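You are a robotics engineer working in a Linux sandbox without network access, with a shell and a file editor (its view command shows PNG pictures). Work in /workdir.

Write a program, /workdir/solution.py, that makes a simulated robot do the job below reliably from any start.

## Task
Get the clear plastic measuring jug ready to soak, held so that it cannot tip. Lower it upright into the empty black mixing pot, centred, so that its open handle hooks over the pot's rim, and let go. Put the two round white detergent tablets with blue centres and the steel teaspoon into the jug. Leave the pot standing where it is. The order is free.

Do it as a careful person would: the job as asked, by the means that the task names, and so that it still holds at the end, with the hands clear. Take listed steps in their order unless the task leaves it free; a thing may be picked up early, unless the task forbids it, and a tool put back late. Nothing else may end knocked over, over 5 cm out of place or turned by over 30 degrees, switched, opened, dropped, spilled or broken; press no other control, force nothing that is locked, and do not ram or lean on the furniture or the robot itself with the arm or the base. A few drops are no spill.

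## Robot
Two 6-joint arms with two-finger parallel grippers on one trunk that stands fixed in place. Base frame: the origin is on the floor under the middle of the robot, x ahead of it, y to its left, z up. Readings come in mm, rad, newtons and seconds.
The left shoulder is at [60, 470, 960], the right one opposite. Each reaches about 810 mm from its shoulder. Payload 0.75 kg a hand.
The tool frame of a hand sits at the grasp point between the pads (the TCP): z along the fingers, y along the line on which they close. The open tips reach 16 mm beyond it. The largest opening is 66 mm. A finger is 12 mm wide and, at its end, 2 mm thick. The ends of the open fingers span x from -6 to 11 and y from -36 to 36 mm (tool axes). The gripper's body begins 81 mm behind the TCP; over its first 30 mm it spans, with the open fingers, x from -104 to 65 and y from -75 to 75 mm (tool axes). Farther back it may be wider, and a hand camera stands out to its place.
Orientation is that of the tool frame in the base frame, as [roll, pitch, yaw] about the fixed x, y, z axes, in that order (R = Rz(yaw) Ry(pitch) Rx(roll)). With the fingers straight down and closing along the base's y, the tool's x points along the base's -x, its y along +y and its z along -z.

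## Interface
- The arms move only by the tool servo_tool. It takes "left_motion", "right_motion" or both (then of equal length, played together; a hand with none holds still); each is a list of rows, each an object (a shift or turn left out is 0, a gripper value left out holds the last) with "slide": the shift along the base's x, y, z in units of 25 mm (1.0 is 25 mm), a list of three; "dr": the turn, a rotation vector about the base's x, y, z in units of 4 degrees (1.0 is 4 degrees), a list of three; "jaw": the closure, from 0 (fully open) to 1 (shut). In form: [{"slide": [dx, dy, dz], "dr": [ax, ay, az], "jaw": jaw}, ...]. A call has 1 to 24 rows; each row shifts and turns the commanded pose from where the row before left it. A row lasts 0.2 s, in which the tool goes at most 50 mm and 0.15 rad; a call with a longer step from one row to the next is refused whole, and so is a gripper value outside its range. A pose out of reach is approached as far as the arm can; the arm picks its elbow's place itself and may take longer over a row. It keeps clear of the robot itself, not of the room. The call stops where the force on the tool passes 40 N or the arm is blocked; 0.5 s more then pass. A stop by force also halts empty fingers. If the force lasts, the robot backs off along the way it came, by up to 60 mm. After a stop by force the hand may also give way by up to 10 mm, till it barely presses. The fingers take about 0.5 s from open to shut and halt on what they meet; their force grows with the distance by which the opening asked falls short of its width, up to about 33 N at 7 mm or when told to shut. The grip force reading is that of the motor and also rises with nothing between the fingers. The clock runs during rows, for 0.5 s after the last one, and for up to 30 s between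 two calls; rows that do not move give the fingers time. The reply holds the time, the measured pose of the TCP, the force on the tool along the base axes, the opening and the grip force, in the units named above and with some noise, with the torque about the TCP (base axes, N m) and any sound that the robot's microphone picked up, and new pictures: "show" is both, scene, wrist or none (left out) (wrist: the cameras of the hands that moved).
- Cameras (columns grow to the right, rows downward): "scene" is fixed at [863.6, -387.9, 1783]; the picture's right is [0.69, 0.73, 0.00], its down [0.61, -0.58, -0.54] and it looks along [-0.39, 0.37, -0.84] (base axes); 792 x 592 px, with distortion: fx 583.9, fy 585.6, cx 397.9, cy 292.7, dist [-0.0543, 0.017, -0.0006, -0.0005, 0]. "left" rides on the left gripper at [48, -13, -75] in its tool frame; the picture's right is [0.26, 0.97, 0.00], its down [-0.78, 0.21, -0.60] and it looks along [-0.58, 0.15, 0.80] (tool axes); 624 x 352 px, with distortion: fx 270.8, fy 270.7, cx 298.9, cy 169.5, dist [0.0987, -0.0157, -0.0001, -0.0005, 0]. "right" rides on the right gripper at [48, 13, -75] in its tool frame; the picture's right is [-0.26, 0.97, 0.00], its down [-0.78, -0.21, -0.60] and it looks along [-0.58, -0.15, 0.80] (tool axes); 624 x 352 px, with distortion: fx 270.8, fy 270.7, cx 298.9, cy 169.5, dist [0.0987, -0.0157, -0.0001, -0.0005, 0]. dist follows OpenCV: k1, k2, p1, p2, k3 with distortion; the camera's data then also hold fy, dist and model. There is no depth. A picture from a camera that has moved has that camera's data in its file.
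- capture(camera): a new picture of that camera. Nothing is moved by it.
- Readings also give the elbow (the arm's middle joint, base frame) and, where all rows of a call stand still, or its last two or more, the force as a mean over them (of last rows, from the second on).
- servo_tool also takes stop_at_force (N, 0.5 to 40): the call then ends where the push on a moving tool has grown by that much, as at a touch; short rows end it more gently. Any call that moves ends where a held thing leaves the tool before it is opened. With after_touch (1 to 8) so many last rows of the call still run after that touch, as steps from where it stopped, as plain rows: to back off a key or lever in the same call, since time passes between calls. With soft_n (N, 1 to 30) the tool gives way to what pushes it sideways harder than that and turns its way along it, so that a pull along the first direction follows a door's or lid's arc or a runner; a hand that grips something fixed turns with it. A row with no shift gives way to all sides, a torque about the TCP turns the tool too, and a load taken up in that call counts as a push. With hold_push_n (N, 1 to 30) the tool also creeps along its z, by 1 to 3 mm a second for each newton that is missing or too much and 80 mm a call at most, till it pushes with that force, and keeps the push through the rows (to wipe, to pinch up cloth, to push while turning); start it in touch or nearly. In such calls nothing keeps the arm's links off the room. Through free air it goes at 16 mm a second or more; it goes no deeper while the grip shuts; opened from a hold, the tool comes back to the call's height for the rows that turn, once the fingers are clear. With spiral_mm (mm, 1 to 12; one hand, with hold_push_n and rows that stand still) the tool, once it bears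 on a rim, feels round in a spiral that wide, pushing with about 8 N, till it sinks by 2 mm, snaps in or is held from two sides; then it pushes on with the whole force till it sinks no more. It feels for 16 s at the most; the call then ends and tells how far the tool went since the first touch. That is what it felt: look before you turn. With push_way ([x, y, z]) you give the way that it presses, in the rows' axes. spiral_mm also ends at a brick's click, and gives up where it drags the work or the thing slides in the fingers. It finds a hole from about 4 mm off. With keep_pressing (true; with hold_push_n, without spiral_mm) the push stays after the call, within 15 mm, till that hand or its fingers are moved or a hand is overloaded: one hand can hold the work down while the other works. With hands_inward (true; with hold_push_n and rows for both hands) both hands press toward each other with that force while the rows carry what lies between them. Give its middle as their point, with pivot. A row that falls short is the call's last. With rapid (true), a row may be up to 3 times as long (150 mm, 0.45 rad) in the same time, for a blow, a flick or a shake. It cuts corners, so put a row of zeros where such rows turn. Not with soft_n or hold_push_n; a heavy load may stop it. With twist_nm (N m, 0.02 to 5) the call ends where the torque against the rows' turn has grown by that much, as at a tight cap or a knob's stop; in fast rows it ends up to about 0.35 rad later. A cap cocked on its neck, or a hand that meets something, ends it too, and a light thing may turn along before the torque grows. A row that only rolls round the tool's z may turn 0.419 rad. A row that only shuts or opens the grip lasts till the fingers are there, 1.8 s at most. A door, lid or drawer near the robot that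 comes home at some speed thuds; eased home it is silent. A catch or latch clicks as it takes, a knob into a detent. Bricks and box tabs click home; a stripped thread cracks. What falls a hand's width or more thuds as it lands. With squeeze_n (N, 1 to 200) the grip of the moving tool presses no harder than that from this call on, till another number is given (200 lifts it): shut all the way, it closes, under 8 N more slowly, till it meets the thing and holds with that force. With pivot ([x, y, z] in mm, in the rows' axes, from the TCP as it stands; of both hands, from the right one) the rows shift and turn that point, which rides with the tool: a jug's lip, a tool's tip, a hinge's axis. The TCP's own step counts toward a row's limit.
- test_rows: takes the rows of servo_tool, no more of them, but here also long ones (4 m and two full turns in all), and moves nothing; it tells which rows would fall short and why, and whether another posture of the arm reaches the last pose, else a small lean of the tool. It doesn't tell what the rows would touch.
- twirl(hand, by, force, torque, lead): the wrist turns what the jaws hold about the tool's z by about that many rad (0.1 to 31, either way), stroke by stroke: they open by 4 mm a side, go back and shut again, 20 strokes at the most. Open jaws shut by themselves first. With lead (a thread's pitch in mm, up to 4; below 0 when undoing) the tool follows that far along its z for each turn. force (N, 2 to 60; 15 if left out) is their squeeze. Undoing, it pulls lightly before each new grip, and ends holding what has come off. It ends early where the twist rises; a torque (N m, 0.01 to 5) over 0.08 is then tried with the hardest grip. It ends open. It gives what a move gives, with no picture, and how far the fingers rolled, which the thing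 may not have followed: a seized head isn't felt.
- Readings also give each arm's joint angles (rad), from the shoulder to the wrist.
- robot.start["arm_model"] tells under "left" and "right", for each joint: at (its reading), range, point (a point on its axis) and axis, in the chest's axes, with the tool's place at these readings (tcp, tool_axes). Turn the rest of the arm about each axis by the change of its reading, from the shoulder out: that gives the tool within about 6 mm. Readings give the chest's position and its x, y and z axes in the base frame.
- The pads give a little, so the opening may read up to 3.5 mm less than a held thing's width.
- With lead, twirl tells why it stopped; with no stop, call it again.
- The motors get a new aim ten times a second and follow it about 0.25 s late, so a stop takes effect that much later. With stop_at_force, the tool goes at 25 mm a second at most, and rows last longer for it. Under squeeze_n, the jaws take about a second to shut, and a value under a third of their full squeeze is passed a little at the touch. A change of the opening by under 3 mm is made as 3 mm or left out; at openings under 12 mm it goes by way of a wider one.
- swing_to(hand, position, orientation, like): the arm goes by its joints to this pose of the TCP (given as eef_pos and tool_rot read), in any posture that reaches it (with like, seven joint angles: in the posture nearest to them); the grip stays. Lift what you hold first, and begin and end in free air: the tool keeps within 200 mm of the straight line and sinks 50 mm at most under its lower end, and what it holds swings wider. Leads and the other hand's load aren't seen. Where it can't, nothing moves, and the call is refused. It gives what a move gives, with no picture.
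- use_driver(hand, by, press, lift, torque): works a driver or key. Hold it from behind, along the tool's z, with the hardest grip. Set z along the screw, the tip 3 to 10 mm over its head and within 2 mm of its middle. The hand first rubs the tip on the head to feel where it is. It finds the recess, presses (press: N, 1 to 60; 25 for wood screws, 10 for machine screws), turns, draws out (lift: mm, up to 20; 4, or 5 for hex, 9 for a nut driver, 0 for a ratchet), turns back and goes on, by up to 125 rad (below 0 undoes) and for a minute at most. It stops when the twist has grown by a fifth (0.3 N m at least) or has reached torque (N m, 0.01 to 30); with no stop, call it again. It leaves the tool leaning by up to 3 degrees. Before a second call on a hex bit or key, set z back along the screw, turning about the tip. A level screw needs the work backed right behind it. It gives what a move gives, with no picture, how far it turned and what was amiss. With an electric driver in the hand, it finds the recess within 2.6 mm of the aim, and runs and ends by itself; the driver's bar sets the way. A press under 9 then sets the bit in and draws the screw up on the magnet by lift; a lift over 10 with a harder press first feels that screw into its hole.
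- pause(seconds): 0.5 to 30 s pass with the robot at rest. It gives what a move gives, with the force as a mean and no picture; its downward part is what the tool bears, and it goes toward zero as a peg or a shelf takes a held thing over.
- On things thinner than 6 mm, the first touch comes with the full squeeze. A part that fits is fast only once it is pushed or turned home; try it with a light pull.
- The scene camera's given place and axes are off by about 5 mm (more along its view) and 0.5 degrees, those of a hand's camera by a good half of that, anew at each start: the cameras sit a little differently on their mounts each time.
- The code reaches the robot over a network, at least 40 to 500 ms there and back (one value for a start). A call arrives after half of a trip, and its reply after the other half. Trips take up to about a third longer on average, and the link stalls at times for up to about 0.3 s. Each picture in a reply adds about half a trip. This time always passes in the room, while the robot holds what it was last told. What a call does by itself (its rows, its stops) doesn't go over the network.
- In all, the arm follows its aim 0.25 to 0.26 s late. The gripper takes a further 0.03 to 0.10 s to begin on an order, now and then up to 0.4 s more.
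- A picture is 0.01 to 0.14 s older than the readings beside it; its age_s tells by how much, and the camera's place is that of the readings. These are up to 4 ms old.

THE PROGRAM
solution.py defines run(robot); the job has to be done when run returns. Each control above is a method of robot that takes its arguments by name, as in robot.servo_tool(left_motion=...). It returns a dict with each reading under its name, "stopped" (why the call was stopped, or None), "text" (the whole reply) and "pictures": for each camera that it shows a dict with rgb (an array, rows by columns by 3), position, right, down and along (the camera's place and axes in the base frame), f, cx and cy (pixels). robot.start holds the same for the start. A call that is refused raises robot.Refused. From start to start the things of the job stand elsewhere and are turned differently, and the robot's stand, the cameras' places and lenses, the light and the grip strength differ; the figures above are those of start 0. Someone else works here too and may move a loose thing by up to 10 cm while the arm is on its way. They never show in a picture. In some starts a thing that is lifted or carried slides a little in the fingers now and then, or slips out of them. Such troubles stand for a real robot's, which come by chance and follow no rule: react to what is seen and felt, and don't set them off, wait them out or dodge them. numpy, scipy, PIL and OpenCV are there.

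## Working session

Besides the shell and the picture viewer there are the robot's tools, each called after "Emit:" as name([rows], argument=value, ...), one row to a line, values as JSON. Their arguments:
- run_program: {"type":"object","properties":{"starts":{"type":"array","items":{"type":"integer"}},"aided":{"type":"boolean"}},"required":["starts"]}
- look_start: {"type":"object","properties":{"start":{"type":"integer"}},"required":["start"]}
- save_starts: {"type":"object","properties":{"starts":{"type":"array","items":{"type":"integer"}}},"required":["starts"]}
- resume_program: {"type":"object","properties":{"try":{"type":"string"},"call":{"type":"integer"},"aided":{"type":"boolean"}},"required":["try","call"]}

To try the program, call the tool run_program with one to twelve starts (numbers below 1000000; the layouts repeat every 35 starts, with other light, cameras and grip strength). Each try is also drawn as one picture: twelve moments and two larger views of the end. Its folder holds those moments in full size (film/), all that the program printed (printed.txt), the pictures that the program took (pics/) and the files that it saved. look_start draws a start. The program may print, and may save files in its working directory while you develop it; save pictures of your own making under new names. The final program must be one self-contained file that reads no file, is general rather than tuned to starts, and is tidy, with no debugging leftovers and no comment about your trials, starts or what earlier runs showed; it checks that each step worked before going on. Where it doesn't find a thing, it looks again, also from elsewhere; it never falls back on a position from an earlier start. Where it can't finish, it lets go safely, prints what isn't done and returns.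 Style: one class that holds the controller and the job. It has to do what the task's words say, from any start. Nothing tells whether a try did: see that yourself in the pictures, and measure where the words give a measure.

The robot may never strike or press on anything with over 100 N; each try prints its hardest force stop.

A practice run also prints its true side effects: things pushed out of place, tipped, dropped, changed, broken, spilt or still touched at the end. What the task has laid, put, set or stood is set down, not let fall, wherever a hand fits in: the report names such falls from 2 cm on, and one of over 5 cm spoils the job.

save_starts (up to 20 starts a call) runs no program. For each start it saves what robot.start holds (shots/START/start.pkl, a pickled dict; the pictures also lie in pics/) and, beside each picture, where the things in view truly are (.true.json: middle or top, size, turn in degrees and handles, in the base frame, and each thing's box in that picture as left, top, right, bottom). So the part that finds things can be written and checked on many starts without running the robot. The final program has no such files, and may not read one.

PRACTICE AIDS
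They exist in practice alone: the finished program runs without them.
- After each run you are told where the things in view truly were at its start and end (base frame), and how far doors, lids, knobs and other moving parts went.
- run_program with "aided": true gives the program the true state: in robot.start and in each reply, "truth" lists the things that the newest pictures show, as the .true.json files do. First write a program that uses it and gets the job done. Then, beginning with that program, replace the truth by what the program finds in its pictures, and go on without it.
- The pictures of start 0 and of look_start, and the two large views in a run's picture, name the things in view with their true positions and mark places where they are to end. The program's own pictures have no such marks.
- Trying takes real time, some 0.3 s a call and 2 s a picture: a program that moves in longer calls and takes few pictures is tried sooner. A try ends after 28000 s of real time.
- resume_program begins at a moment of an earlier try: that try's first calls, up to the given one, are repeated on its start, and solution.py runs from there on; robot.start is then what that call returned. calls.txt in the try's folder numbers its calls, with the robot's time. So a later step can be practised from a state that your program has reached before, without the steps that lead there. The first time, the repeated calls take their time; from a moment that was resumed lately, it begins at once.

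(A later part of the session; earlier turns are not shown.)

```bash
cd /workdir && sed -n 1,400p src/e_job.py
```

```text
# ---------------------------------------------------------------- controller and job

SEAT = (21.0, 33.0)      # lowest and highest that the jug's base comes to rest above the pot's
OFF_CENTRE = 4.0         # with the jug this far toward its handle, its spout has as much room
OVER_RIM = POT_HEIGHT + 27
ROUNDS = 14


class SoakJob:
    """A step that fails raises RuntimeError; the job then makes things safe, looks and tries anew."""

    def __init__(self, robot):
        self.robot = robot
        self.reading = robot.start
        self.things = []
        self.seat = None                     # the jug's pose in the pot's frame, once it is there
        self.left_at = None                  # the same, as measured when the jug was let go
        self.pot_afar = None                 # the pot's pose as the scene camera sees it
        self.lowerings = 0                   # how often the jug has been taken to the pot
        self.visits = []                     # arm and place, whenever a hand went for a thing in vain
        self.tried = []                      # tool poses of the grasps that have been tried
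        self.left_to_do = {'tablet': 2, 'spoon': 1}
        self.arms = [self.make_arm(side) for side in ('left', 'right')]
        self.scene_eye = np.array(robot.start['pictures']['scene']['position'], float)

    # ------------------------------------------------------------ moving

    def make_arm(self, side):
        start = self.robot.start
        shoulder = (np.array(start['chest position'])
                    + np.array(start['arm_model'][side]['point'][1]) @ np.array(start['chest axes']))
        arm = SimpleNamespace(side=side, shoulder=shoulder, held=None, grip=None, taken_at=None,
                              pot=None, home=shift(shoulder + [240, 0, 200]) @ attitude(0, 0, 0))
        arm.aim, arm.trail, arm.drag = self.tool(arm), np.zeros(6), np.zeros(6)
        arm.camera = self.camera_mount(arm, start['pictures'][side])
        return arm

    def other(self, arm):
        return self.arms[arm is self.arms[0]]

    def tool(self, arm):
        roll, pitch, yaw = self.reading[arm.side + '_tool_rot']
        return (shift(self.reading[arm.side + '_eef_pos'])
                @ turn(Z, yaw) @ turn(Y, pitch) @ turn(X, roll))

    def opening(self, arm):
        return self.reading[arm.side + '_width']

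    def joints(self, arm):
        return to_joints(arm.shoulder, self.tool(arm))

    def send(self, arm, rows, **options):
        """Plays the rows. Tells why they were stopped, if they were."""
        for first in range(0, len(rows), 24):
            try:
                self.reading = self.robot.servo_tool(
                    **{arm.side + '_motion': rows[first:first + 24]}, **options)
                stopped = self.reading['stopped']
            except self.robot.Refused as refusal:
                stopped = f'a move was refused: {refusal}'
            if stopped:
                arm.drag = np.zeros(6)
                arm.aim = self.aim_for(arm, self.joints(arm))
                return stopped
        return None

    def set_fingers(self, arm, opening, squeeze=200):
        stopped = self.send(arm, [{'jaw': 1 - opening / 66}, {}], squeeze_n=squeeze)
        if stopped:
            raise RuntimeError(stopped)

    def aim_for(self, arm, q):
        """The pose to command so that the soft joints come to rest at these angles."""
        return nudged(to_frames(arm.shoulder, q + SAG + FRICTION * arm.drag)[1], arm.trail)

    def rows_along(self, arm, path):
        """Rows that lead through a list of joint angles."""
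        before, rows = self.joints(arm), []
        for q in path:
            arm.drag = np.clip(arm.drag + (q - before) / 0.003, -1, 1)
            before, aim = q, self.aim_for(arm, q)
            d = difference(aim, arm.aim)
            count = int(max(norm(d[:3]) / 48, norm(d[3:]) / 0.145)) + 1
            rows += [{'slide': (d[:3] / 25 / count).tolist(),
                      'dr': (d[3:] / (4 * DEG) / count).tolist()}] * count
            arm.aim = aim
        return rows

    def follow(self, arm, path, learn=0.7):
        """Runs through joint angles, and learns how far the tool trails its aim."""
        for _ in range(6):
            stopped = self.send(arm, self.rows_along(arm, path))
            if not stopped or 'force' not in stopped or self.joints(arm)[2] > STRAIGHT:
                break
            path = path[norm(path - self.joints(arm)).argmin():]
        if stopped or 'leant on' in self.reading['text']:
            raise RuntimeError(stopped or f'the {arm.side} arm touches something')
        miss = difference(to_frames(arm.shoulder, path[-1])[1], self.tool(arm))
        arm.trail = arm.trail + learn * miss
        if norm(miss[:3]) > 30 or norm(miss[3:]) > 10 * DEG:
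            raise RuntimeError(f'the {arm.side} hand has not got where it was sent')

    def paced(self, arm, path, pace):
        """The same path of joint angles, in steps of at most `pace` mm, with gentle ends."""
        poses = to_frames(arm.shoulder, path)[1]
        steps = np.array([difference(b, a) for a, b in zip(poses, poses[1:])])
        lengths = [norm(steps[:, :3]), 300 * norm(steps[:, 3:]), 120 * norm(np.diff(path, axis=0))]
        way = np.r_[0, np.cumsum(np.max(lengths, 0) + 1e-6)]
        count = int(way[-1] / pace) + 3
        speed = np.minimum(np.minimum(np.arange(count) + 0.7, count - 0.3 - np.arange(count)), 2.7)
        at = np.cumsum(speed) / speed.sum() * way[-1]
        return np.stack([np.interp(at, way, angles) for angles in path.T], -1)

    def go_through(self, arm, poses, pace):
        if slack(arm.shoulder, poses[-1]) < -0.04:
            raise RuntimeError('a pose is out of reach')
        path = to_joints(arm.shoulder, np.array([self.tool(arm), *poses]))
        self.follow(arm, self.paced(arm, path, pace))

    def glide(self, arm, goal, pace, within):
        """Moves the tool straight to the goal, and corrects until it is within so many mm."""
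        start, trail = self.tool(arm), arm.trail
        steps = np.linspace(0, 1, 9)[1:, None] * difference(goal, start)
        self.go_through(arm, nudged(start, steps), pace)
        misses = []
        while True:
            d = difference(goal, self.tool(arm))
            misses.append(max(norm(d[:3]), 120 * norm(d[3:])))
            if misses[-1] < within or len(misses) > 6:
                return
            if len(misses) > 2 and min(misses[-2:]) > max(0.85 * misses[-3], 3.5):
                arm.trail = trail            # something bears the hand: do not press on
                return self.ease(arm)
            self.follow(arm, [to_joints(arm.shoulder, goal)])

    def ease(self, arm):
        """Stops pressing, and stays."""
        self.follow(arm, [self.joints(arm)], learn=0)

    def feel_down(self, arm, goal, highest, lowest, firm):
        """Lowers the tool to where it is borne, between two heights reckoned from the goal.

        It counts as borne once it stays `firm` mm above its aim.
        """
        height = place(self.tool(arm) - goal)[2]
        while height > lowest - firm:
            height -= 2
            step = shift(height * Z) @ goal
            self.follow(arm, [to_joints(arm.shoulder, step)], learn=0.3 * (height > highest))
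            if place(self.tool(arm) - step)[2] > firm + shortfall(highest, height + firm):
                break
        self.ease(arm)

    def rise(self, arm, by):
        lifts = shift(np.linspace(0, by, 7)[1:, None] * Z)
        self.go_through(arm, pulled_in(arm.shoulder, lifts @ self.tool(arm), self.tool(arm)), 14)

    def low_route(self, arm, goal):
        """Tool poses that take a held thing straight across the bench, no higher than it must."""
        ends = np.array([self.tool(arm), goal])
        poses = to_frames(arm.shoulder, np.linspace(*to_joints(arm.shoulder, ends), 20))[1]
        line = np.linspace(*place(ends @ arm.grip), 20)
        line[:, 2] = min(line[[0, -1], 2])
        lifts = shift(np.arange(0, 300, 12)[:, None, None] * Z)
        poses = pulled_in(arm.shoulder, lifts @ shift(line - place(poses @ arm.grip)) @ poses, *ends)
        barred = self.spare_room(arm, poses, goal) < 0
        least = np.max(barred[:-1] * np.arange(1, len(lifts))[:, None], 0)
        least = np.max([least, np.r_[0, least[:-1]], np.r_[least[1:], 0]], 0)
        least = np.minimum(np.maximum.accumulate(least), np.maximum.accumulate(least[::-1])[::-1])
        return poses[least, range(len(line))]

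    def routes(self, arm, goal):
        """Lists of tool poses by which the hand may go to the goal, the lowest first."""
        if arm.held:
            yield self.low_route(arm, goal)
        for level in np.arange(BENCH, BENCH + 400, 30):
            yield [pulled_in(arm.shoulder, shift(shortfall(place(T)[2], level) * Z) @ T, T)
                   for T in (self.tool(arm), goal)]

    def travel(self, arm, goal):
        """Takes the hand to the goal by the first route that keeps clear, else by the clearest."""
        options = []
        for route in self.routes(arm, goal):
            q = to_joints(arm.shoulder, np.array([self.tool(arm), *route, goal]))
            q[1:-1] = np.clip(q[1:-1], LOWEST + 0.03, HIGHEST - 0.03)
            path = np.concatenate([np.linspace(a, b, 2 + int(12 * norm(b - a)))
                                   for a, b in zip(q, q[1:])])
            room = self.spare_room(arm, to_frames(arm.shoulder, path)[1], goal).min()
            options.append((room, path))
            if room > -3:
                break
        path = max(options, key=lambda option: option[0])[1]
        self.follow(arm, self.paced(arm, path, 30 if arm.held else 36))

    def away(self, arm):
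        return norm(place(self.tool(arm) - arm.home)) > 40

    def park(self, arm):
        if self.away(arm):
            self.travel(arm, arm.home)

    # ------------------------------------------------------------ room to move

    def thing(self, name):
        return next((thing for thing in self.things if thing.name == name), None)

    def body(self, arm):
        """Points on the hand and on what it holds, in tool axes."""
        held = [apply(arm.grip, BODIES[arm.held.name])] if arm.held else []
        return np.concatenate([hand_points(self.opening(arm)), *held])

    def arm_gap(self, arm, T, points):
        """Distance of points from an arm whose tool is at T."""
        wrist, body, tip = apply(T, [[0, 0, -HAND], [-20, 0, -110], TIP])
        return np.minimum.reduce([rod_gap(points, elbow_at(arm.shoulder, T), wrist) - LIMB,
                                  rod_gap(points, wrist, tip) - LIMB, norm(points - body) - 110])

    def gap(self, arm, points, but=()):
        """For each set of points, its least distance from the things and from the other arm."""
        gaps = [self.arm_gap(self.other(arm), self.tool(self.other(arm)), points)]
        for thing in self.things:
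            if not any(thing is t for t in (arm.held, *but)):
                gaps += [drum_gap(points, apply(thing.pose, x * X), radius, height)
                         for x, radius, height in DRUMS[thing.name]]
        return np.min([gap.min(-1) for gap in gaps], 0)

    def clearance(self, arm, poses, points, but=(), bench=BENCH):
        """For each tool pose, the room round the forearm and round points given in tool axes."""
        forearm = np.linspace(elbow_at(arm.shoulder, poses), apply(poses, -HAND * Z), 9, axis=-2)
        points = apply(poses, points)
        return np.minimum.reduce([self.gap(arm, points, but), self.gap(arm, forearm) - LIMB,
                                  points[..., 2].min(-1) - bench])

    def spare_room(self, arm, poses, goal):
        """How much more room than wanted there is on the way; less is wanted near its ends."""
        points, wanted = self.body(arm), 45
        for T in (self.tool(arm), goal):
            wanted = np.minimum(wanted, self.clearance(arm, T, points) + norm(place(poses - T)) / 4)
        return self.clearance(arm, poses, points) - wanted

    def effort(self, arm, poses, start):
        """A measure of how far the joints turn between two poses."""
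        return norm(to_joints(arm.shoulder, poses) - to_joints(arm.shoulder, start))

    # ------------------------------------------------------------ seeing

    def camera_mount(self, arm, picture):
        """The camera's pose in tool axes, corrected by where it sees the fingertips."""
        view, T = find_edges(make_view(picture)), self.tool(arm)
        spread = [7] * 3 + [0.004] * 3
        fingers, quality = track([view], finger_outline(self.opening(arm)), T, spread)
        camera = shift(view.eye - (place(fingers - T) if quality > 0.65 else 0))
        camera[:3, :3] = view.axes
        return inverse(T) @ camera

    def look(self, viewer=None):
        """A view from an arm's camera, or from the scene camera, with the robot masked out."""
        name = viewer.side if viewer else 'scene'
        view = make_view(self.robot.capture(camera=name)['pictures'][name])
        for arm in self.arms:
            T = self.tool(arm)
            if arm is viewer:
                view.eye = place(T @ arm.camera)
            else:
                around = grid([-35, 35], [-35, 35], [-35, 35])
                wrist = apply(T, around - HAND * Z)
                hide(view, np.r_[elbow_at(arm.shoulder, T) + around, wrist])
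                hide(view, np.r_[apply(T, grid([-35, 55], [-75, 75], [-75])), wrist])
                hide(view, apply(T, HOUSING))
            for part in finger_parts(self.opening(arm)):
                hide(view, apply(T, part))
        return find_edges(view)

    def viewpoints(self, arm, target, distance, aim):
        """Tool poses from which the hand's camera sees the target, with their sights and costs."""
        azimuth, tilt, roll = grid(range(-75, 76, 15), range(-24, 73, 8), range(-150, 181, 30)).T * DEG
        R = attitude(heading(target - arm.shoulder) + azimuth, tilt, roll)
        sights = apply(R, arm.camera[:3, :3] @ unit(np.array(aim, float)))
        poses = shift(target - distance * sights - apply(R, place(arm.camera))) @ R
        keep = (slack(arm.shoulder, poses) > 0.1) & (sights[:, 2] < -0.1)
        room = self.clearance(arm, poses[keep], self.body(arm)[::3])
        keep[keep] = room > 20
        if not keep.any():
            raise RuntimeError('the hand cannot look there')
        costs = shortfall(room[room > 20], 60) ** 2 / 10 + strain(arm.shoulder, poses[keep]) / 2
        return poses[keep], sights[keep], costs

    def go_and_look(self, arm, target, distance, like, seen=(), steep=40):
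        """Looks down at the target from a pose that is much like the given one."""
        poses, sights, costs = self.viewpoints(arm, target, distance, (0, -0.12, 1))
        lines = target - sights[:, None] * np.linspace(40, distance, 8)[:, None]
        costs += (shortfall(self.gap(arm, lines, seen), 30) + steep * (1 + sights[:, 2])
                  + 15 * self.effort(arm, poses, like))
        self.set_fingers(arm, 66)
        self.travel(arm, poses[costs.argmin()])
        return self.look(arm)

    def refind(self, view, thing, prior, off, askew):
        """The thing's pose in a view, if it is about `off` mm from where it was expected."""
        for wide, least in ((off, FAINT), (2 * off, CLEAR)):
            spread = [wide, wide, min(wide, 8), askew, askew, (askew + 0.02) * (thing.name in HANDLED)]
            T, quality = track([view], thing.outline, prior, spread)
            if (quality > least[thing.name] and norm(place(T - prior)) < 10 + 2.5 * off
                    and looks_like(view, thing.name, T, if_hidden=True)):
                return T
        return None

    def bench_views(self):
        """Views of the bench: first the scene camera's, then the hands' from several places."""
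        for arm in self.arms:
            self.park(arm)
        yield self.look()
        for x, inward in ((560, 330), (420, 430), (680, 250), (520, 120)):
            for arm in self.arms:
                target = np.array([x, arm.shoulder[1] - inward * np.sign(arm.shoulder[1]), BENCH])
                yield self.go_and_look(arm, target, 400, arm.home, self.things)
                self.park(arm)

    def count(self, name):
        return sum(thing.name == name for thing in self.things)

    def note(self, name, things, most=1):
        """Adds the found things that are not known yet, up to so many of the kind."""
        for thing in things:
            apart = {name: 34, 'pot': 75 * (name != 'jug')}
            if self.count(name) < most and all(
                    norm(place(thing.pose - known.pose)[:2]) >= apart.get(known.name, 0)
                    for known in self.things):
                self.things.append(thing)

    def survey(self, needed):
        """Finds everything anew, and keeps looking while one of the needed things is missing."""
        self.things, self.seat = [], None
        for arm in self.arms:
            arm.pot = None
        for view in self.bench_views():
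            self.note('pot', search(view, 'pot', self.pot_afar))
            pot = self.thing('pot')
            if pot and not self.thing('jug'):
                beside = [jug for jug in search(view, 'jug') if norm(place(jug.pose - pot.pose)) > 100]
                inside = search_pot(view, pot.pose, self.left_at) if self.lowerings else []
                self.note('jug', clearest_first(beside + inside))
                jug = self.thing('jug')
                if jug and jug.outline is not OUTLINES['jug']:
                    self.seat = inverse(pot.pose) @ jug.pose
            if pot:
                self.pot_afar = pot.pose
                hide(view, apply(pot.pose, np.r_[60 * circle(12), 77 * circle(12) + POT_HEIGHT * Z]))
            self.note('tablet', search(view, 'tablet'), 2)
            self.note('spoon', search(view, 'spoon'))
            if all(self.count(name) >= n for name, n in {'pot': 1, 'jug': 1, **needed}.items()):
                return

    # ------------------------------------------------------------ taking and letting go

    def failures(self, thing, arms):
        """How often these arms went for a thing where it lies now, and did not get hold of it."""
        return sum(any(arm is a for a in arms) and norm(at - place(thing.pose)) < 30
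                   for arm, at in self.visits)

    def grasp_costs(self, arm, thing):
        """The grasps of a thing that the arm can reach, with a cost for each."""
        grasps = GRASPS[thing.name]
        poses = thing.pose @ grasps
        costs = strain(arm.shoulder, poses, poses @ shift(-60 * Z))
        grasps, poses, costs = grasps[costs < 1000], poses[costs < 1000], costs[costs < 1000]
        hand = hand_points(OPENING[thing.name])
        gap = np.minimum.reduce([
            self.clearance(arm, poses, hand, [thing], bench=0),
            *(self.clearance(arm, poses @ shift(-back * Z), hand_points(66), [thing], bench=0) + 2
              for back in (25, 45, 70)),
            apply(grasps, hand[hand[:, 2] < -50])[..., 2].min(-1) + 4])
        if thing.name == 'jug':
            gap = np.minimum(gap, rod_gap(apply(grasps, hand), HANDLE[0], HANDLE[6]).min(-1) - 6)
        costs += shortfall(gap, 18) ** 2 / 3 + 25 * shortfall(gap, 10) + 1000 * (gap < 3)
        sight = unit(place(thing.pose) - place(poses @ shift(-26 * Z) @ arm.camera))
        costs += 150 * shortfall(-sight[:, 2], 0.5) * (thing.name == 'spoon')
        costs += 100 * self.failures(thing, [arm])
        for T in self.tried:
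            costs += 15 * (norm(place(poses - T)) < 30) * (self.effort(arm, poses, T) < 0.3)
        return grasps, costs + 2 * self.effort(arm, poses, self.tool(arm))

    def size_up(self, arm, thing, grasp):
        """Takes a first look at a thing from the hand that is to grasp it."""
        self.visits.append((arm, place(thing.pose)))
        middle = apply(thing.pose, BODIES[thing.name]).mean(0)
        around = [thing, self.thing('pot')] if self.seat is not None and thing.name == 'jug' else [thing]
        view = self.go_and_look(arm, middle, 300 if thing.name == 'jug' else 220,
                                thing.pose @ grasp, around)
        self.follow_up(view, thing, 14, 0.04)

    def follow_up(self, view, thing, off, askew):
        T = self.refind(view, thing, thing.pose, off, askew)
        if T is None:
            raise RuntimeError(f'the {thing.name} is not where it was')
        self.realign(thing, T)

    def realign(self, thing, T):
```

```bash
cd /workdir && sed -n 400,800p src/e_job.py
```

```text
    def realign(self, thing, T):
        """Takes T as the thing's pose. All else shifts with it, as the error is the viewer's."""
        top = DRUMS[thing.name][0][2] * Z
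        error = shift(apply(T, top) - apply(thing.pose, top))
        for other in self.things:
            other.pose = T if other is thing else error @ other.pose
        if thing.name == 'pot' and self.seat is not None:
            self.thing('jug').pose = T @ self.seat

    def close_in(self, arm, thing, grasp, far, near):
        """Brings the open fingers to within `near` mm of the grasp, looking again as they come."""
        self.tried.append(thing.pose @ grasp)
        self.travel(arm, thing.pose @ grasp @ shift(-far * Z))
        self.follow_up(self.look(arm), thing, 7, 0.025)
        for _ in range(3):
            before = thing.pose @ grasp
            self.glide(arm, before @ shift(-near * Z), 12, 2.5)
            self.follow_up(self.look(arm), thing, 3, 0.012)
            if norm(apply(thing.pose @ grasp, TIP) - apply(before, TIP)) < 5:
                break
        self.set_fingers(arm, OPENING[thing.name])

    def holds(self, arm):
        low, high = HELD_OPENING[arm.held.name]
        return low < self.opening(arm) < high

    def check_grip(self, arm):
        if not self.holds(arm):
            raise RuntimeError(f'the {arm.held.name} is not in the fingers')

    def grip(self, arm, thing, grasp):
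        self.set_fingers(arm, 0, 18 if thing.name == 'tablet' else 200)
        arm.held, arm.grip, arm.taken_at = thing, inverse(grasp), self.tool(arm)
        self.check_grip(arm)
        self.visits.pop()

    def let_go(self, arm):
        self.set_fingers(arm, min(self.opening(arm) + (8 if self.opening(arm) > 20 else 15), 66))
        arm.held = None

    def put_back(self, arm):
        """Sets what the hand holds down where it was taken."""
        above = shift(14 * Z) @ arm.taken_at
        if norm(place(self.tool(arm) - arm.taken_at)[:2]) > 30:
            if arm.held.name == 'jug':
                start, spin = self.tool(arm) @ arm.grip, difference(above, self.tool(arm))[5]
                self.go_through(arm, self.carry_path(arm, start, arm.grip, above @ arm.grip, spin), 16)
            else:
                self.rise(arm, 20 + 2 * shortfall(self.clearance(arm, self.tool(arm), self.body(arm)), 10))
                self.travel(arm, pulled_in(arm.shoulder, shift(20 * Z) @ above, above))
        self.glide(arm, above, 8, 4)
        self.feel_down(arm, arm.taken_at, 10, -2, 4)
        self.let_go(arm)

    def make_safe(self):
        """Empties the hands and draws them back."""
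        for arm in sorted(self.arms, key=lambda arm: arm.held is not None):
            for _ in range(3):
                if arm.held and self.holds(arm):
                    self.attempt(self.put_back, arm)
            if arm.held or self.opening(arm) < 10:
                self.attempt(self.let_go, arm)
            if self.away(arm):
                self.attempt(self.rise, arm, 70)
                self.attempt(self.park, arm)

    def attempt(self, step, *arguments):
        """Runs a step. Gives its result, or None if it failed."""
        try:
            return step(*arguments)
        except (RuntimeError, self.robot.Refused) as trouble:
            print('Trouble:', trouble)
            return None

    # ------------------------------------------------------------ the jug

    def carry_path(self, arm, start, grip, end, spin):
        """Tool poses that take the upright jug over the pot's height from one pose to another."""
        a, b = place(start), place(end)
        level = max(a[2], b[2], min(a[2], b[2]) + 30)
        corners = [a, [*a[:2], level], [*b[:2], level], b]
        if a[2] > b[2]:
            corners[1][2] = corners[2][2] = max(level, b[2] + OVER_RIM - 10)
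        points = np.concatenate([np.linspace(p, q, 10) for p, q in zip(corners, corners[1:])])
        spins = np.r_[np.zeros(10), np.linspace(0, spin, 10), np.full(10, spin)]
        poses = shift(points) @ turn(Z, spins) @ shift(-a) @ start
        return pulled_in(arm.shoulder, poses @ inverse(grip), *poses[[0, -1]] @ inverse(grip))

    def plan_carry(self, arms, jug, pot):
        """The arm, the grasp and the turn with which the jug goes into the pot most easily."""
        spins = np.arange(-150, 151, 10) * DEG * (self.seat is None)
        handle = apply(shift(place(pot.pose - jug.pose)) @ jug.pose @ turn(Z, spins), 95 * X)
        turning = 6 * np.abs(spins)
        for thing in self.things:            # the handle must not bar the way to the small things
            if thing.name in self.left_to_do:
                turning += shortfall(norm(handle - place(thing.pose)), 135)
        options = []
        for arm in arms:
            grasps, costs = self.grasp_costs(arm, jug)
            over = (shift(place(pot.pose) + OVER_RIM * Z) @ turn(Z, spins)[:, None]
                    @ shift(-place(jug.pose)) @ jug.pose @ grasps)
            effort = self.effort(arm, over, jug.pose @ grasps)
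            costs = (costs + turning[:, None] + 4 * effort + 1000 * (effort > 4)
                     + strain(arm.shoulder, over, shift(-POT_HEIGHT * Z) @ over)
                     + 300 * shortfall(slack(arm.shoulder, shift(20 * Z) @ over), 0.15)
                     + 120 * shortfall(-grasps[:, 2, 2], 0.8) ** 1.5)
            options += [(costs[i, j], arm, grasps[j], spins[i], over[i, j]) for i, j in
                        zip(*np.unravel_index(np.argsort(costs, None)[:150], costs.shape))]
        for cost, arm, grasp, spin, over in sorted(options, key=lambda option: option[0]):
            path = self.carry_path(arm, jug.pose, inverse(grasp), over @ inverse(grasp), spin)
            points = np.r_[hand_points(4), apply(inverse(grasp), BODIES['jug'])]
            if cost < 1000 and (self.seat is not None or (
                    slack(arm.shoulder, path).min() > 0
                    and np.abs(np.diff(to_joints(arm.shoulder, path), axis=0)).max() < 1
                    and self.clearance(arm, path[9:], points, [jug]).min() > 8)):
                return arm, grasp, spin, over
        raise RuntimeError('no hand can take the jug to the pot')

    def post_watcher(self, watcher, pot, carrier_poses):
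        """Sets the free hand where its camera sees the pot from the side, out of the way."""
        target, carrier = place(pot.pose) + 165 * Z, self.other(watcher)
        poses, sights, costs = self.viewpoints(watcher, target, 310, Z)
        points = apply(poses, self.body(watcher)[::3])
        lines = target - sights[:, None] * np.linspace(60, 310, 6)[:, None]
        for T in carrier_poses:
            costs += shortfall(self.arm_gap(carrier, T, points).min(-1), 70) ** 2 / 20
            costs += shortfall(self.arm_gap(carrier, T, lines).min(-1), 40) / 2
        to_scene = unit(self.scene_eye - target)
        scene_line = target + to_scene * np.linspace(0, 400, 9)[:, None]
        costs += [shortfall(self.arm_gap(watcher, T, scene_line).min(), 90) / 2 for T in poses]
        costs += (100 * np.abs(sights[:, 2] + 0.6) + 30 * (unit(sights[:, :2]) @ unit(to_scene[:2])) ** 2
                  + 8 * self.effort(watcher, poses, watcher.home)
                  + 40 * np.abs(apply(poses, watcher.camera[:3, 0]) - place(poses))[:, 2])
        self.set_fingers(watcher, 66)
        self.travel(watcher, poses[costs.argmin()])

    def jug_from_pot(self, cameras, expected, off):
        """The jug's pose in the pot's frame. A camera's error drops out, as it sees both."""
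        views = []
        for camera in cameras:
            view = self.look(camera.arm)
            pot = self.refind(view, self.thing('pot'), camera.pot, camera.off,
                              0.003 + 0.003 * camera.off * bool(camera.arm))
            if pot is not None:
                camera.pot, camera.off, to_pot = pot, 4, inverse(pot)
                view.eye, view.axes = apply(to_pot, view.eye), to_pot[:3, :3] @ view.axes
                views.append(view)
        if not views:
            raise RuntimeError('the pot is not where it was')
        near, wide = (track(views, jug_outside(place(expected)[2]), expected,
                            [s, s, s, 0.005 * s, 0.005 * s, 0.06]) for s in (off, 16))
        pose, quality = near if near[1] > wide[1] - 0.02 - 0.06 * (off < 10) else wide
        if quality < FAINT['jug'] - 0.03:
            raise RuntimeError('the jug is not seen over the pot')
        return pose

    def sight_jug(self, arm, cameras, off):
        """Sees the held jug against the pot, and notes both as this arm has to reckon them."""
        self.check_grip(arm)
        pot, held = self.thing('pot'), self.tool(arm) @ arm.grip
        seen = self.jug_from_pot(cameras, inverse(pot.pose) @ held, off)
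        self.realign(pot, shift(place(held - seen)))
        arm.grip = inverse(self.tool(arm)) @ pot.pose @ seen
        return seen

    def lower_jug(self, arm, cameras, stages):
        """Centres the jug at each of these heights in turn, then lowers it until the pot bears it."""
        for step in range(14):
            seen = self.sight_jug(arm, cameras, 4 if step else 15)
            centred = turn(Z, heading(seen[:3, 0])) @ shift(OFF_CENTRE * X)
            if norm(place(centred - seen)[:2]) < 4.5 and lean(seen) < 2.5 * DEG:
                stages = stages[1:]
            height = stages[0] if stages else SEAT[1] + 4
            goal = self.thing('pot').pose @ shift(height * Z) @ centred @ inverse(arm.grip)
            self.glide(arm, goal, 7, 2)
            if not stages:
                return self.feel_down(arm, goal, -3, SEAT[0] - SEAT[1] - 2, 2.5)
        raise RuntimeError('the jug could not be centred')

    def seat_jug(self):
        """Takes the jug by its rim and stands it in the pot, or sets it straight there."""
        jug, pot = self.thing('jug'), self.thing('pot')
        arm, grasp, _, _ = self.plan_carry(self.arms, jug, pot)
        self.size_up(arm, jug, grasp)
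        arm, grasp, spin, over = self.plan_carry([arm], jug, pot)
        self.close_in(arm, jug, grasp, 75, 30)
        self.glide(arm, jug.pose @ grasp, 6, 2)
        self.grip(arm, jug, inverse(jug.pose) @ self.tool(arm))
        self.lowerings, self.left_at = self.lowerings + 1, None
        stages = [72, SEAT[1] + 11]
        if self.seat is None:
            self.go_through(arm, self.carry_path(arm, jug.pose, arm.grip, over @ arm.grip, spin), 16)
            stages = [OVER_RIM, POT_HEIGHT + 9, 108] + stages
        else:
            self.rise(arm, 20)
        jug.pose = self.tool(arm) @ arm.grip
        self.post_watcher(self.other(arm), pot, [over, shift(-POT_HEIGHT * Z) @ over])
        cameras = [SimpleNamespace(arm=viewer, pot=self.pot_afar, off=15)
                   for viewer in (None, self.other(arm))]
        self.lower_jug(arm, cameras, stages)
        seen = self.sight_jug(arm, cameras, 4)
        if lean(seen) > 2 * DEG:             # the fingers weigh on the rim and rock the jug
            self.glide(arm, shift(55 * lean(seen) * Z) @ self.tool(arm), 5, 1.5)
        jug.pose = pot.pose @ seen
        self.let_go(arm)
        self.rise(arm, 50)
        self.left_at = self.jug_from_pot(cameras, seen, 4)

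    def seated(self):
        """Whether the jug is home in the pot. It is set straight once or twice if it leans."""
        return (self.seat is not None and place(self.seat)[2] < SEAT[1] + 7
                and lean(self.seat) < (4.5 + 1.5 * self.lowerings) * DEG)

    # ------------------------------------------------------------ the tablets and the spoon

    def plan_release(self, arm, name, grip, start):
        """Cost, entry pose and release pose that take a held thing as deep as the hand fits."""
        held, mouth = apply(grip, BODIES[name]), apply(self.thing('jug').pose, JUG_HEIGHT * Z)
        azimuth, tilt, roll = grid(range(-45, 46, 15), range(0, 86, 6), range(-160, 181, 20)).T * DEG
        R = attitude(heading(mouth - arm.shoulder) + azimuth, tilt, roll)
        R = shift(-apply(R, held.mean(0))) @ R
        R = R[(norm(apply(R, held)[..., :2]).max(-1) < 50)
              & (slack(arm.shoulder, shift(mouth - 15 * Z) @ R) > 0)]
        if not len(R):
            return np.inf, None, None
        poses = (shift(grid(*[range(-16, 17, 8)] * 2, [0]))[:, None] @ R).reshape(-1, 4, 4)
        hand = hand_points(48 if name == 'tablet' else 20)
        points = apply(poses, np.r_[held, hand]).astype(np.float32)
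        height = (mouth_floor(points) - points[..., 2]).max(-1)
        lowest = points[:, :len(held), 2].min(-1) + height
        over_mouth = norm(points[:, :len(held), :2]).max(-1) < 42
        release = shift(mouth + (height[:, None] - JUG_HEIGHT) * Z) @ poses
        entry = shift(shortfall(lowest, JUG_HEIGHT + 28)[:, None] * Z) @ release
        costs = (lowest + strain(arm.shoulder, release, entry)
                 + 1000 * ~(over_mouth | (lowest < JUG_HEIGHT - 45))
                 + 6 * self.effort(arm, release, start))
        return min(zip(costs, entry, release), key=lambda option: option[0])

    def plan_loading(self, arms, thing):
        """The arm and the grasp with which a thing goes into the jug most easily."""
        options = []
        for arm in arms:
            grasps, costs = self.grasp_costs(arm, thing)
            if thing.name == 'spoon':
                costs += 120 * grasps[:, 2, 1] ** 2 - 50 * np.abs(grasps[:, 0, 2])
                kinds = 2 * (grasps[:, 0, 2] > 0) + (grasps[:, 0, 0] > 0)
            else:
                costs += 40 * (1 + grasps[:, 2, 2])
                kinds = to_joints(arm.shoulder, thing.pose @ grasps)[:, 5] // 2
            for kind in set(kinds):
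                best = np.where(kinds == kind, costs, np.inf).argmin()
                release = self.plan_release(arm, thing.name, inverse(grasps[best]),
                                            thing.pose @ grasps[best])
                options.append((costs[best] + release[0], arm, grasps[best]))
        cost, arm, grasp = min(options, key=lambda option: option[0], default=(np.inf, None, None))
        if cost > 1000:
            raise RuntimeError(f'no hand can take the {thing.name} to the jug')
        return arm, grasp

    def pick_up(self, arm, thing, grasp):
        self.size_up(arm, thing, grasp)
        arm, grasp = self.plan_loading([arm], thing)
        self.close_in(arm, thing, grasp, 60, 26)
        goal = thing.pose @ grasp
        if thing.name == 'spoon':
            self.glide(arm, goal @ shift(-10 * Z), 5, 2)
            self.feel_down(arm, goal, 5, -10, 6)
            if abs(grasp[2, 1]) > 0.1:       # the lower finger leaves the bench as the fingers close
                self.set_fingers(arm, 13)
                self.feel_down(arm, goal, 5, -10, 6)
        else:
            self.glide(arm, goal, 6, 2.5)
        self.grip(arm, thing, grasp)
        lifted = shift(8 * Z) @ self.tool(arm)
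        self.go_through(arm, [lifted, lifted @ shift(-45 * Z)], 14)
        self.check_grip(arm)

    def refind_stack(self, view, off, askew):
        """The pose in a view of the pot that holds the jug, from their rims, and its quality."""
        rims = np.r_[ring(78.4, POT_HEIGHT, 60), ring(71.2, POT_HEIGHT, 30),
                     loop(apply(self.seat, jug_rim()[:, :3]))]
        return track([view], rims, self.thing('pot').pose, [off, off, off, askew, askew, 0])

    def look_into_jug(self, arm):
        """Notes where this arm has to take things, and checks that the jug still sits as it did."""
        jug, pot = self.thing('jug'), self.thing('pot')
        view = self.go_and_look(arm, apply(jug.pose, JUG_HEIGHT * Z), 200, self.tool(arm),
                                [jug, pot], steep=300)
        arm.pot, quality = self.refind_stack(view, 12, 0.03)
        if quality < CLEAR['pot']:
            raise RuntimeError('the pot with the jug is not where it was')
        self.realign(pot, arm.pot)

    def look_at_load(self, arm):
        """Sees how the thing lies in the fingers. Gives the view, with the thing masked out."""
        view, thing = self.look(arm), arm.held
        if thing.name == 'spoon' and self.opening(arm) < 3.2:       # it has rolled onto its faces
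            roll = turn(X, np.arctan(arm.grip[1, 1] / (1e-9 - arm.grip[1, 2])))
            arm.grip = arm.grip @ shift(10 * Z) @ roll @ shift(-10 * Z)
        T, quality = track([view], thing.outline, self.tool(arm) @ arm.grip, [3, 3, 3, 0.1, 0.1, 0.1])
        if quality > FAINT[thing.name]:
            arm.grip = inverse(self.tool(arm)) @ T
        hide(view, apply(self.tool(arm) @ arm.grip, BODIES[thing.name]))
        return find_edges(view)

    def put_in_jug(self, arm):
        thing, jug, pot = arm.held, self.thing('jug'), self.thing('pot')
        self.look_at_load(arm)
        self.realign(pot, arm.pot)
        mouth = apply(jug.pose, JUG_HEIGHT * Z)
        cost, entry, release = self.plan_release(arm, thing.name, arm.grip, self.tool(arm))
        if cost > 1000:
            raise RuntimeError(f'the {thing.name} lies badly in the fingers')
        self.travel(arm, entry)
        self.check_grip(arm)
        T, quality = self.refind_stack(self.look_at_load(arm), 5, 0.015)
        if quality < CLEAR['pot']:
            afar = self.refind(self.look(), pot, self.pot_afar, 4, 0.003)
            if afar is None or norm(place(afar - self.pot_afar)) > 7:
                raise RuntimeError('the pot is not where it was')
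        if quality > 0.3:
            self.realign(pot, T)
        error = shift(apply(jug.pose, JUG_HEIGHT * Z) - mouth)
        self.glide(arm, error @ entry, 8, 3)
        self.glide(arm, error @ release, 8, 3)
        self.check_grip(arm)
        self.let_go(arm)
        self.things = [other for other in self.things if other is not thing]
        self.left_to_do[thing.name] -= 1
        self.rise(arm, shortfall(apply(release, TIP)[2], mouth[2] + 30))

    def load_jug(self):
        """Puts what is known to lie on the bench into the jug. False if nothing could be tried."""
        def order(thing):
            return self.failures(thing, self.arms), thing.name == 'spoon', place(thing.pose)[0]

        tried_any = False
        loose = [thing for thing in self.things if thing.name in self.left_to_do and order(thing)[0] < 5]
        for thing in sorted(loose, key=order):
            arm, grasp = self.attempt(self.plan_loading, self.arms, thing) or (None, None)
            if arm:
                tried_any = True
                self.park(self.other(arm))
                if arm.pot is None:
                    self.look_into_jug(arm)
                self.pick_up(arm, thing, grasp)
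                self.put_in_jug(arm)
                self.look_into_jug(arm)
        return tried_any

    # ------------------------------------------------------------ the whole job

    def next_steps(self):
        """Looks over the bench and does what can be done. Tells whether to go on or to end."""
        self.survey({})
        if not (self.thing('pot') and self.thing('jug')):
            raise RuntimeError('the pot or the jug is not seen')
        if not self.seated():
            self.seat_jug()
            return 'go on'
        for name in self.left_to_do:
            self.left_to_do[name] = max(self.left_to_do[name], self.count(name))
        if self.load_jug():
            return 'go on'
        if any(self.count(name) < left for name, left in self.left_to_do.items()):
            self.survey(self.left_to_do)
            if self.seated() and self.load_jug():
                return 'go on'
        return 'end'

    def run(self):
        for _ in range(ROUNDS):
            outcome = self.attempt(self.next_steps)
            if outcome is None:
                self.make_safe()
            elif outcome == 'end':
                break
        for arm in self.arms:
            self.attempt(self.park, arm)
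        undone = [] if self.seated() else ['the jug is not seen standing upright in the pot']
        for name, left in self.left_to_do.items():
            if self.count(name):
                undone.append(f'{self.count(name)} {name}(s) still on the bench')
            if left > self.count(name):
                undone.append(f'{left - self.count(name)} {name}(s) not found, '
                              'and not seen to go into the jug')
        print('Not done: ' + '; '.join(undone) if undone else
              'Done: the jug stands in the pot, with both tablets and the teaspoon in it.')


def run(robot):
    SoakJob(robot).run()
```

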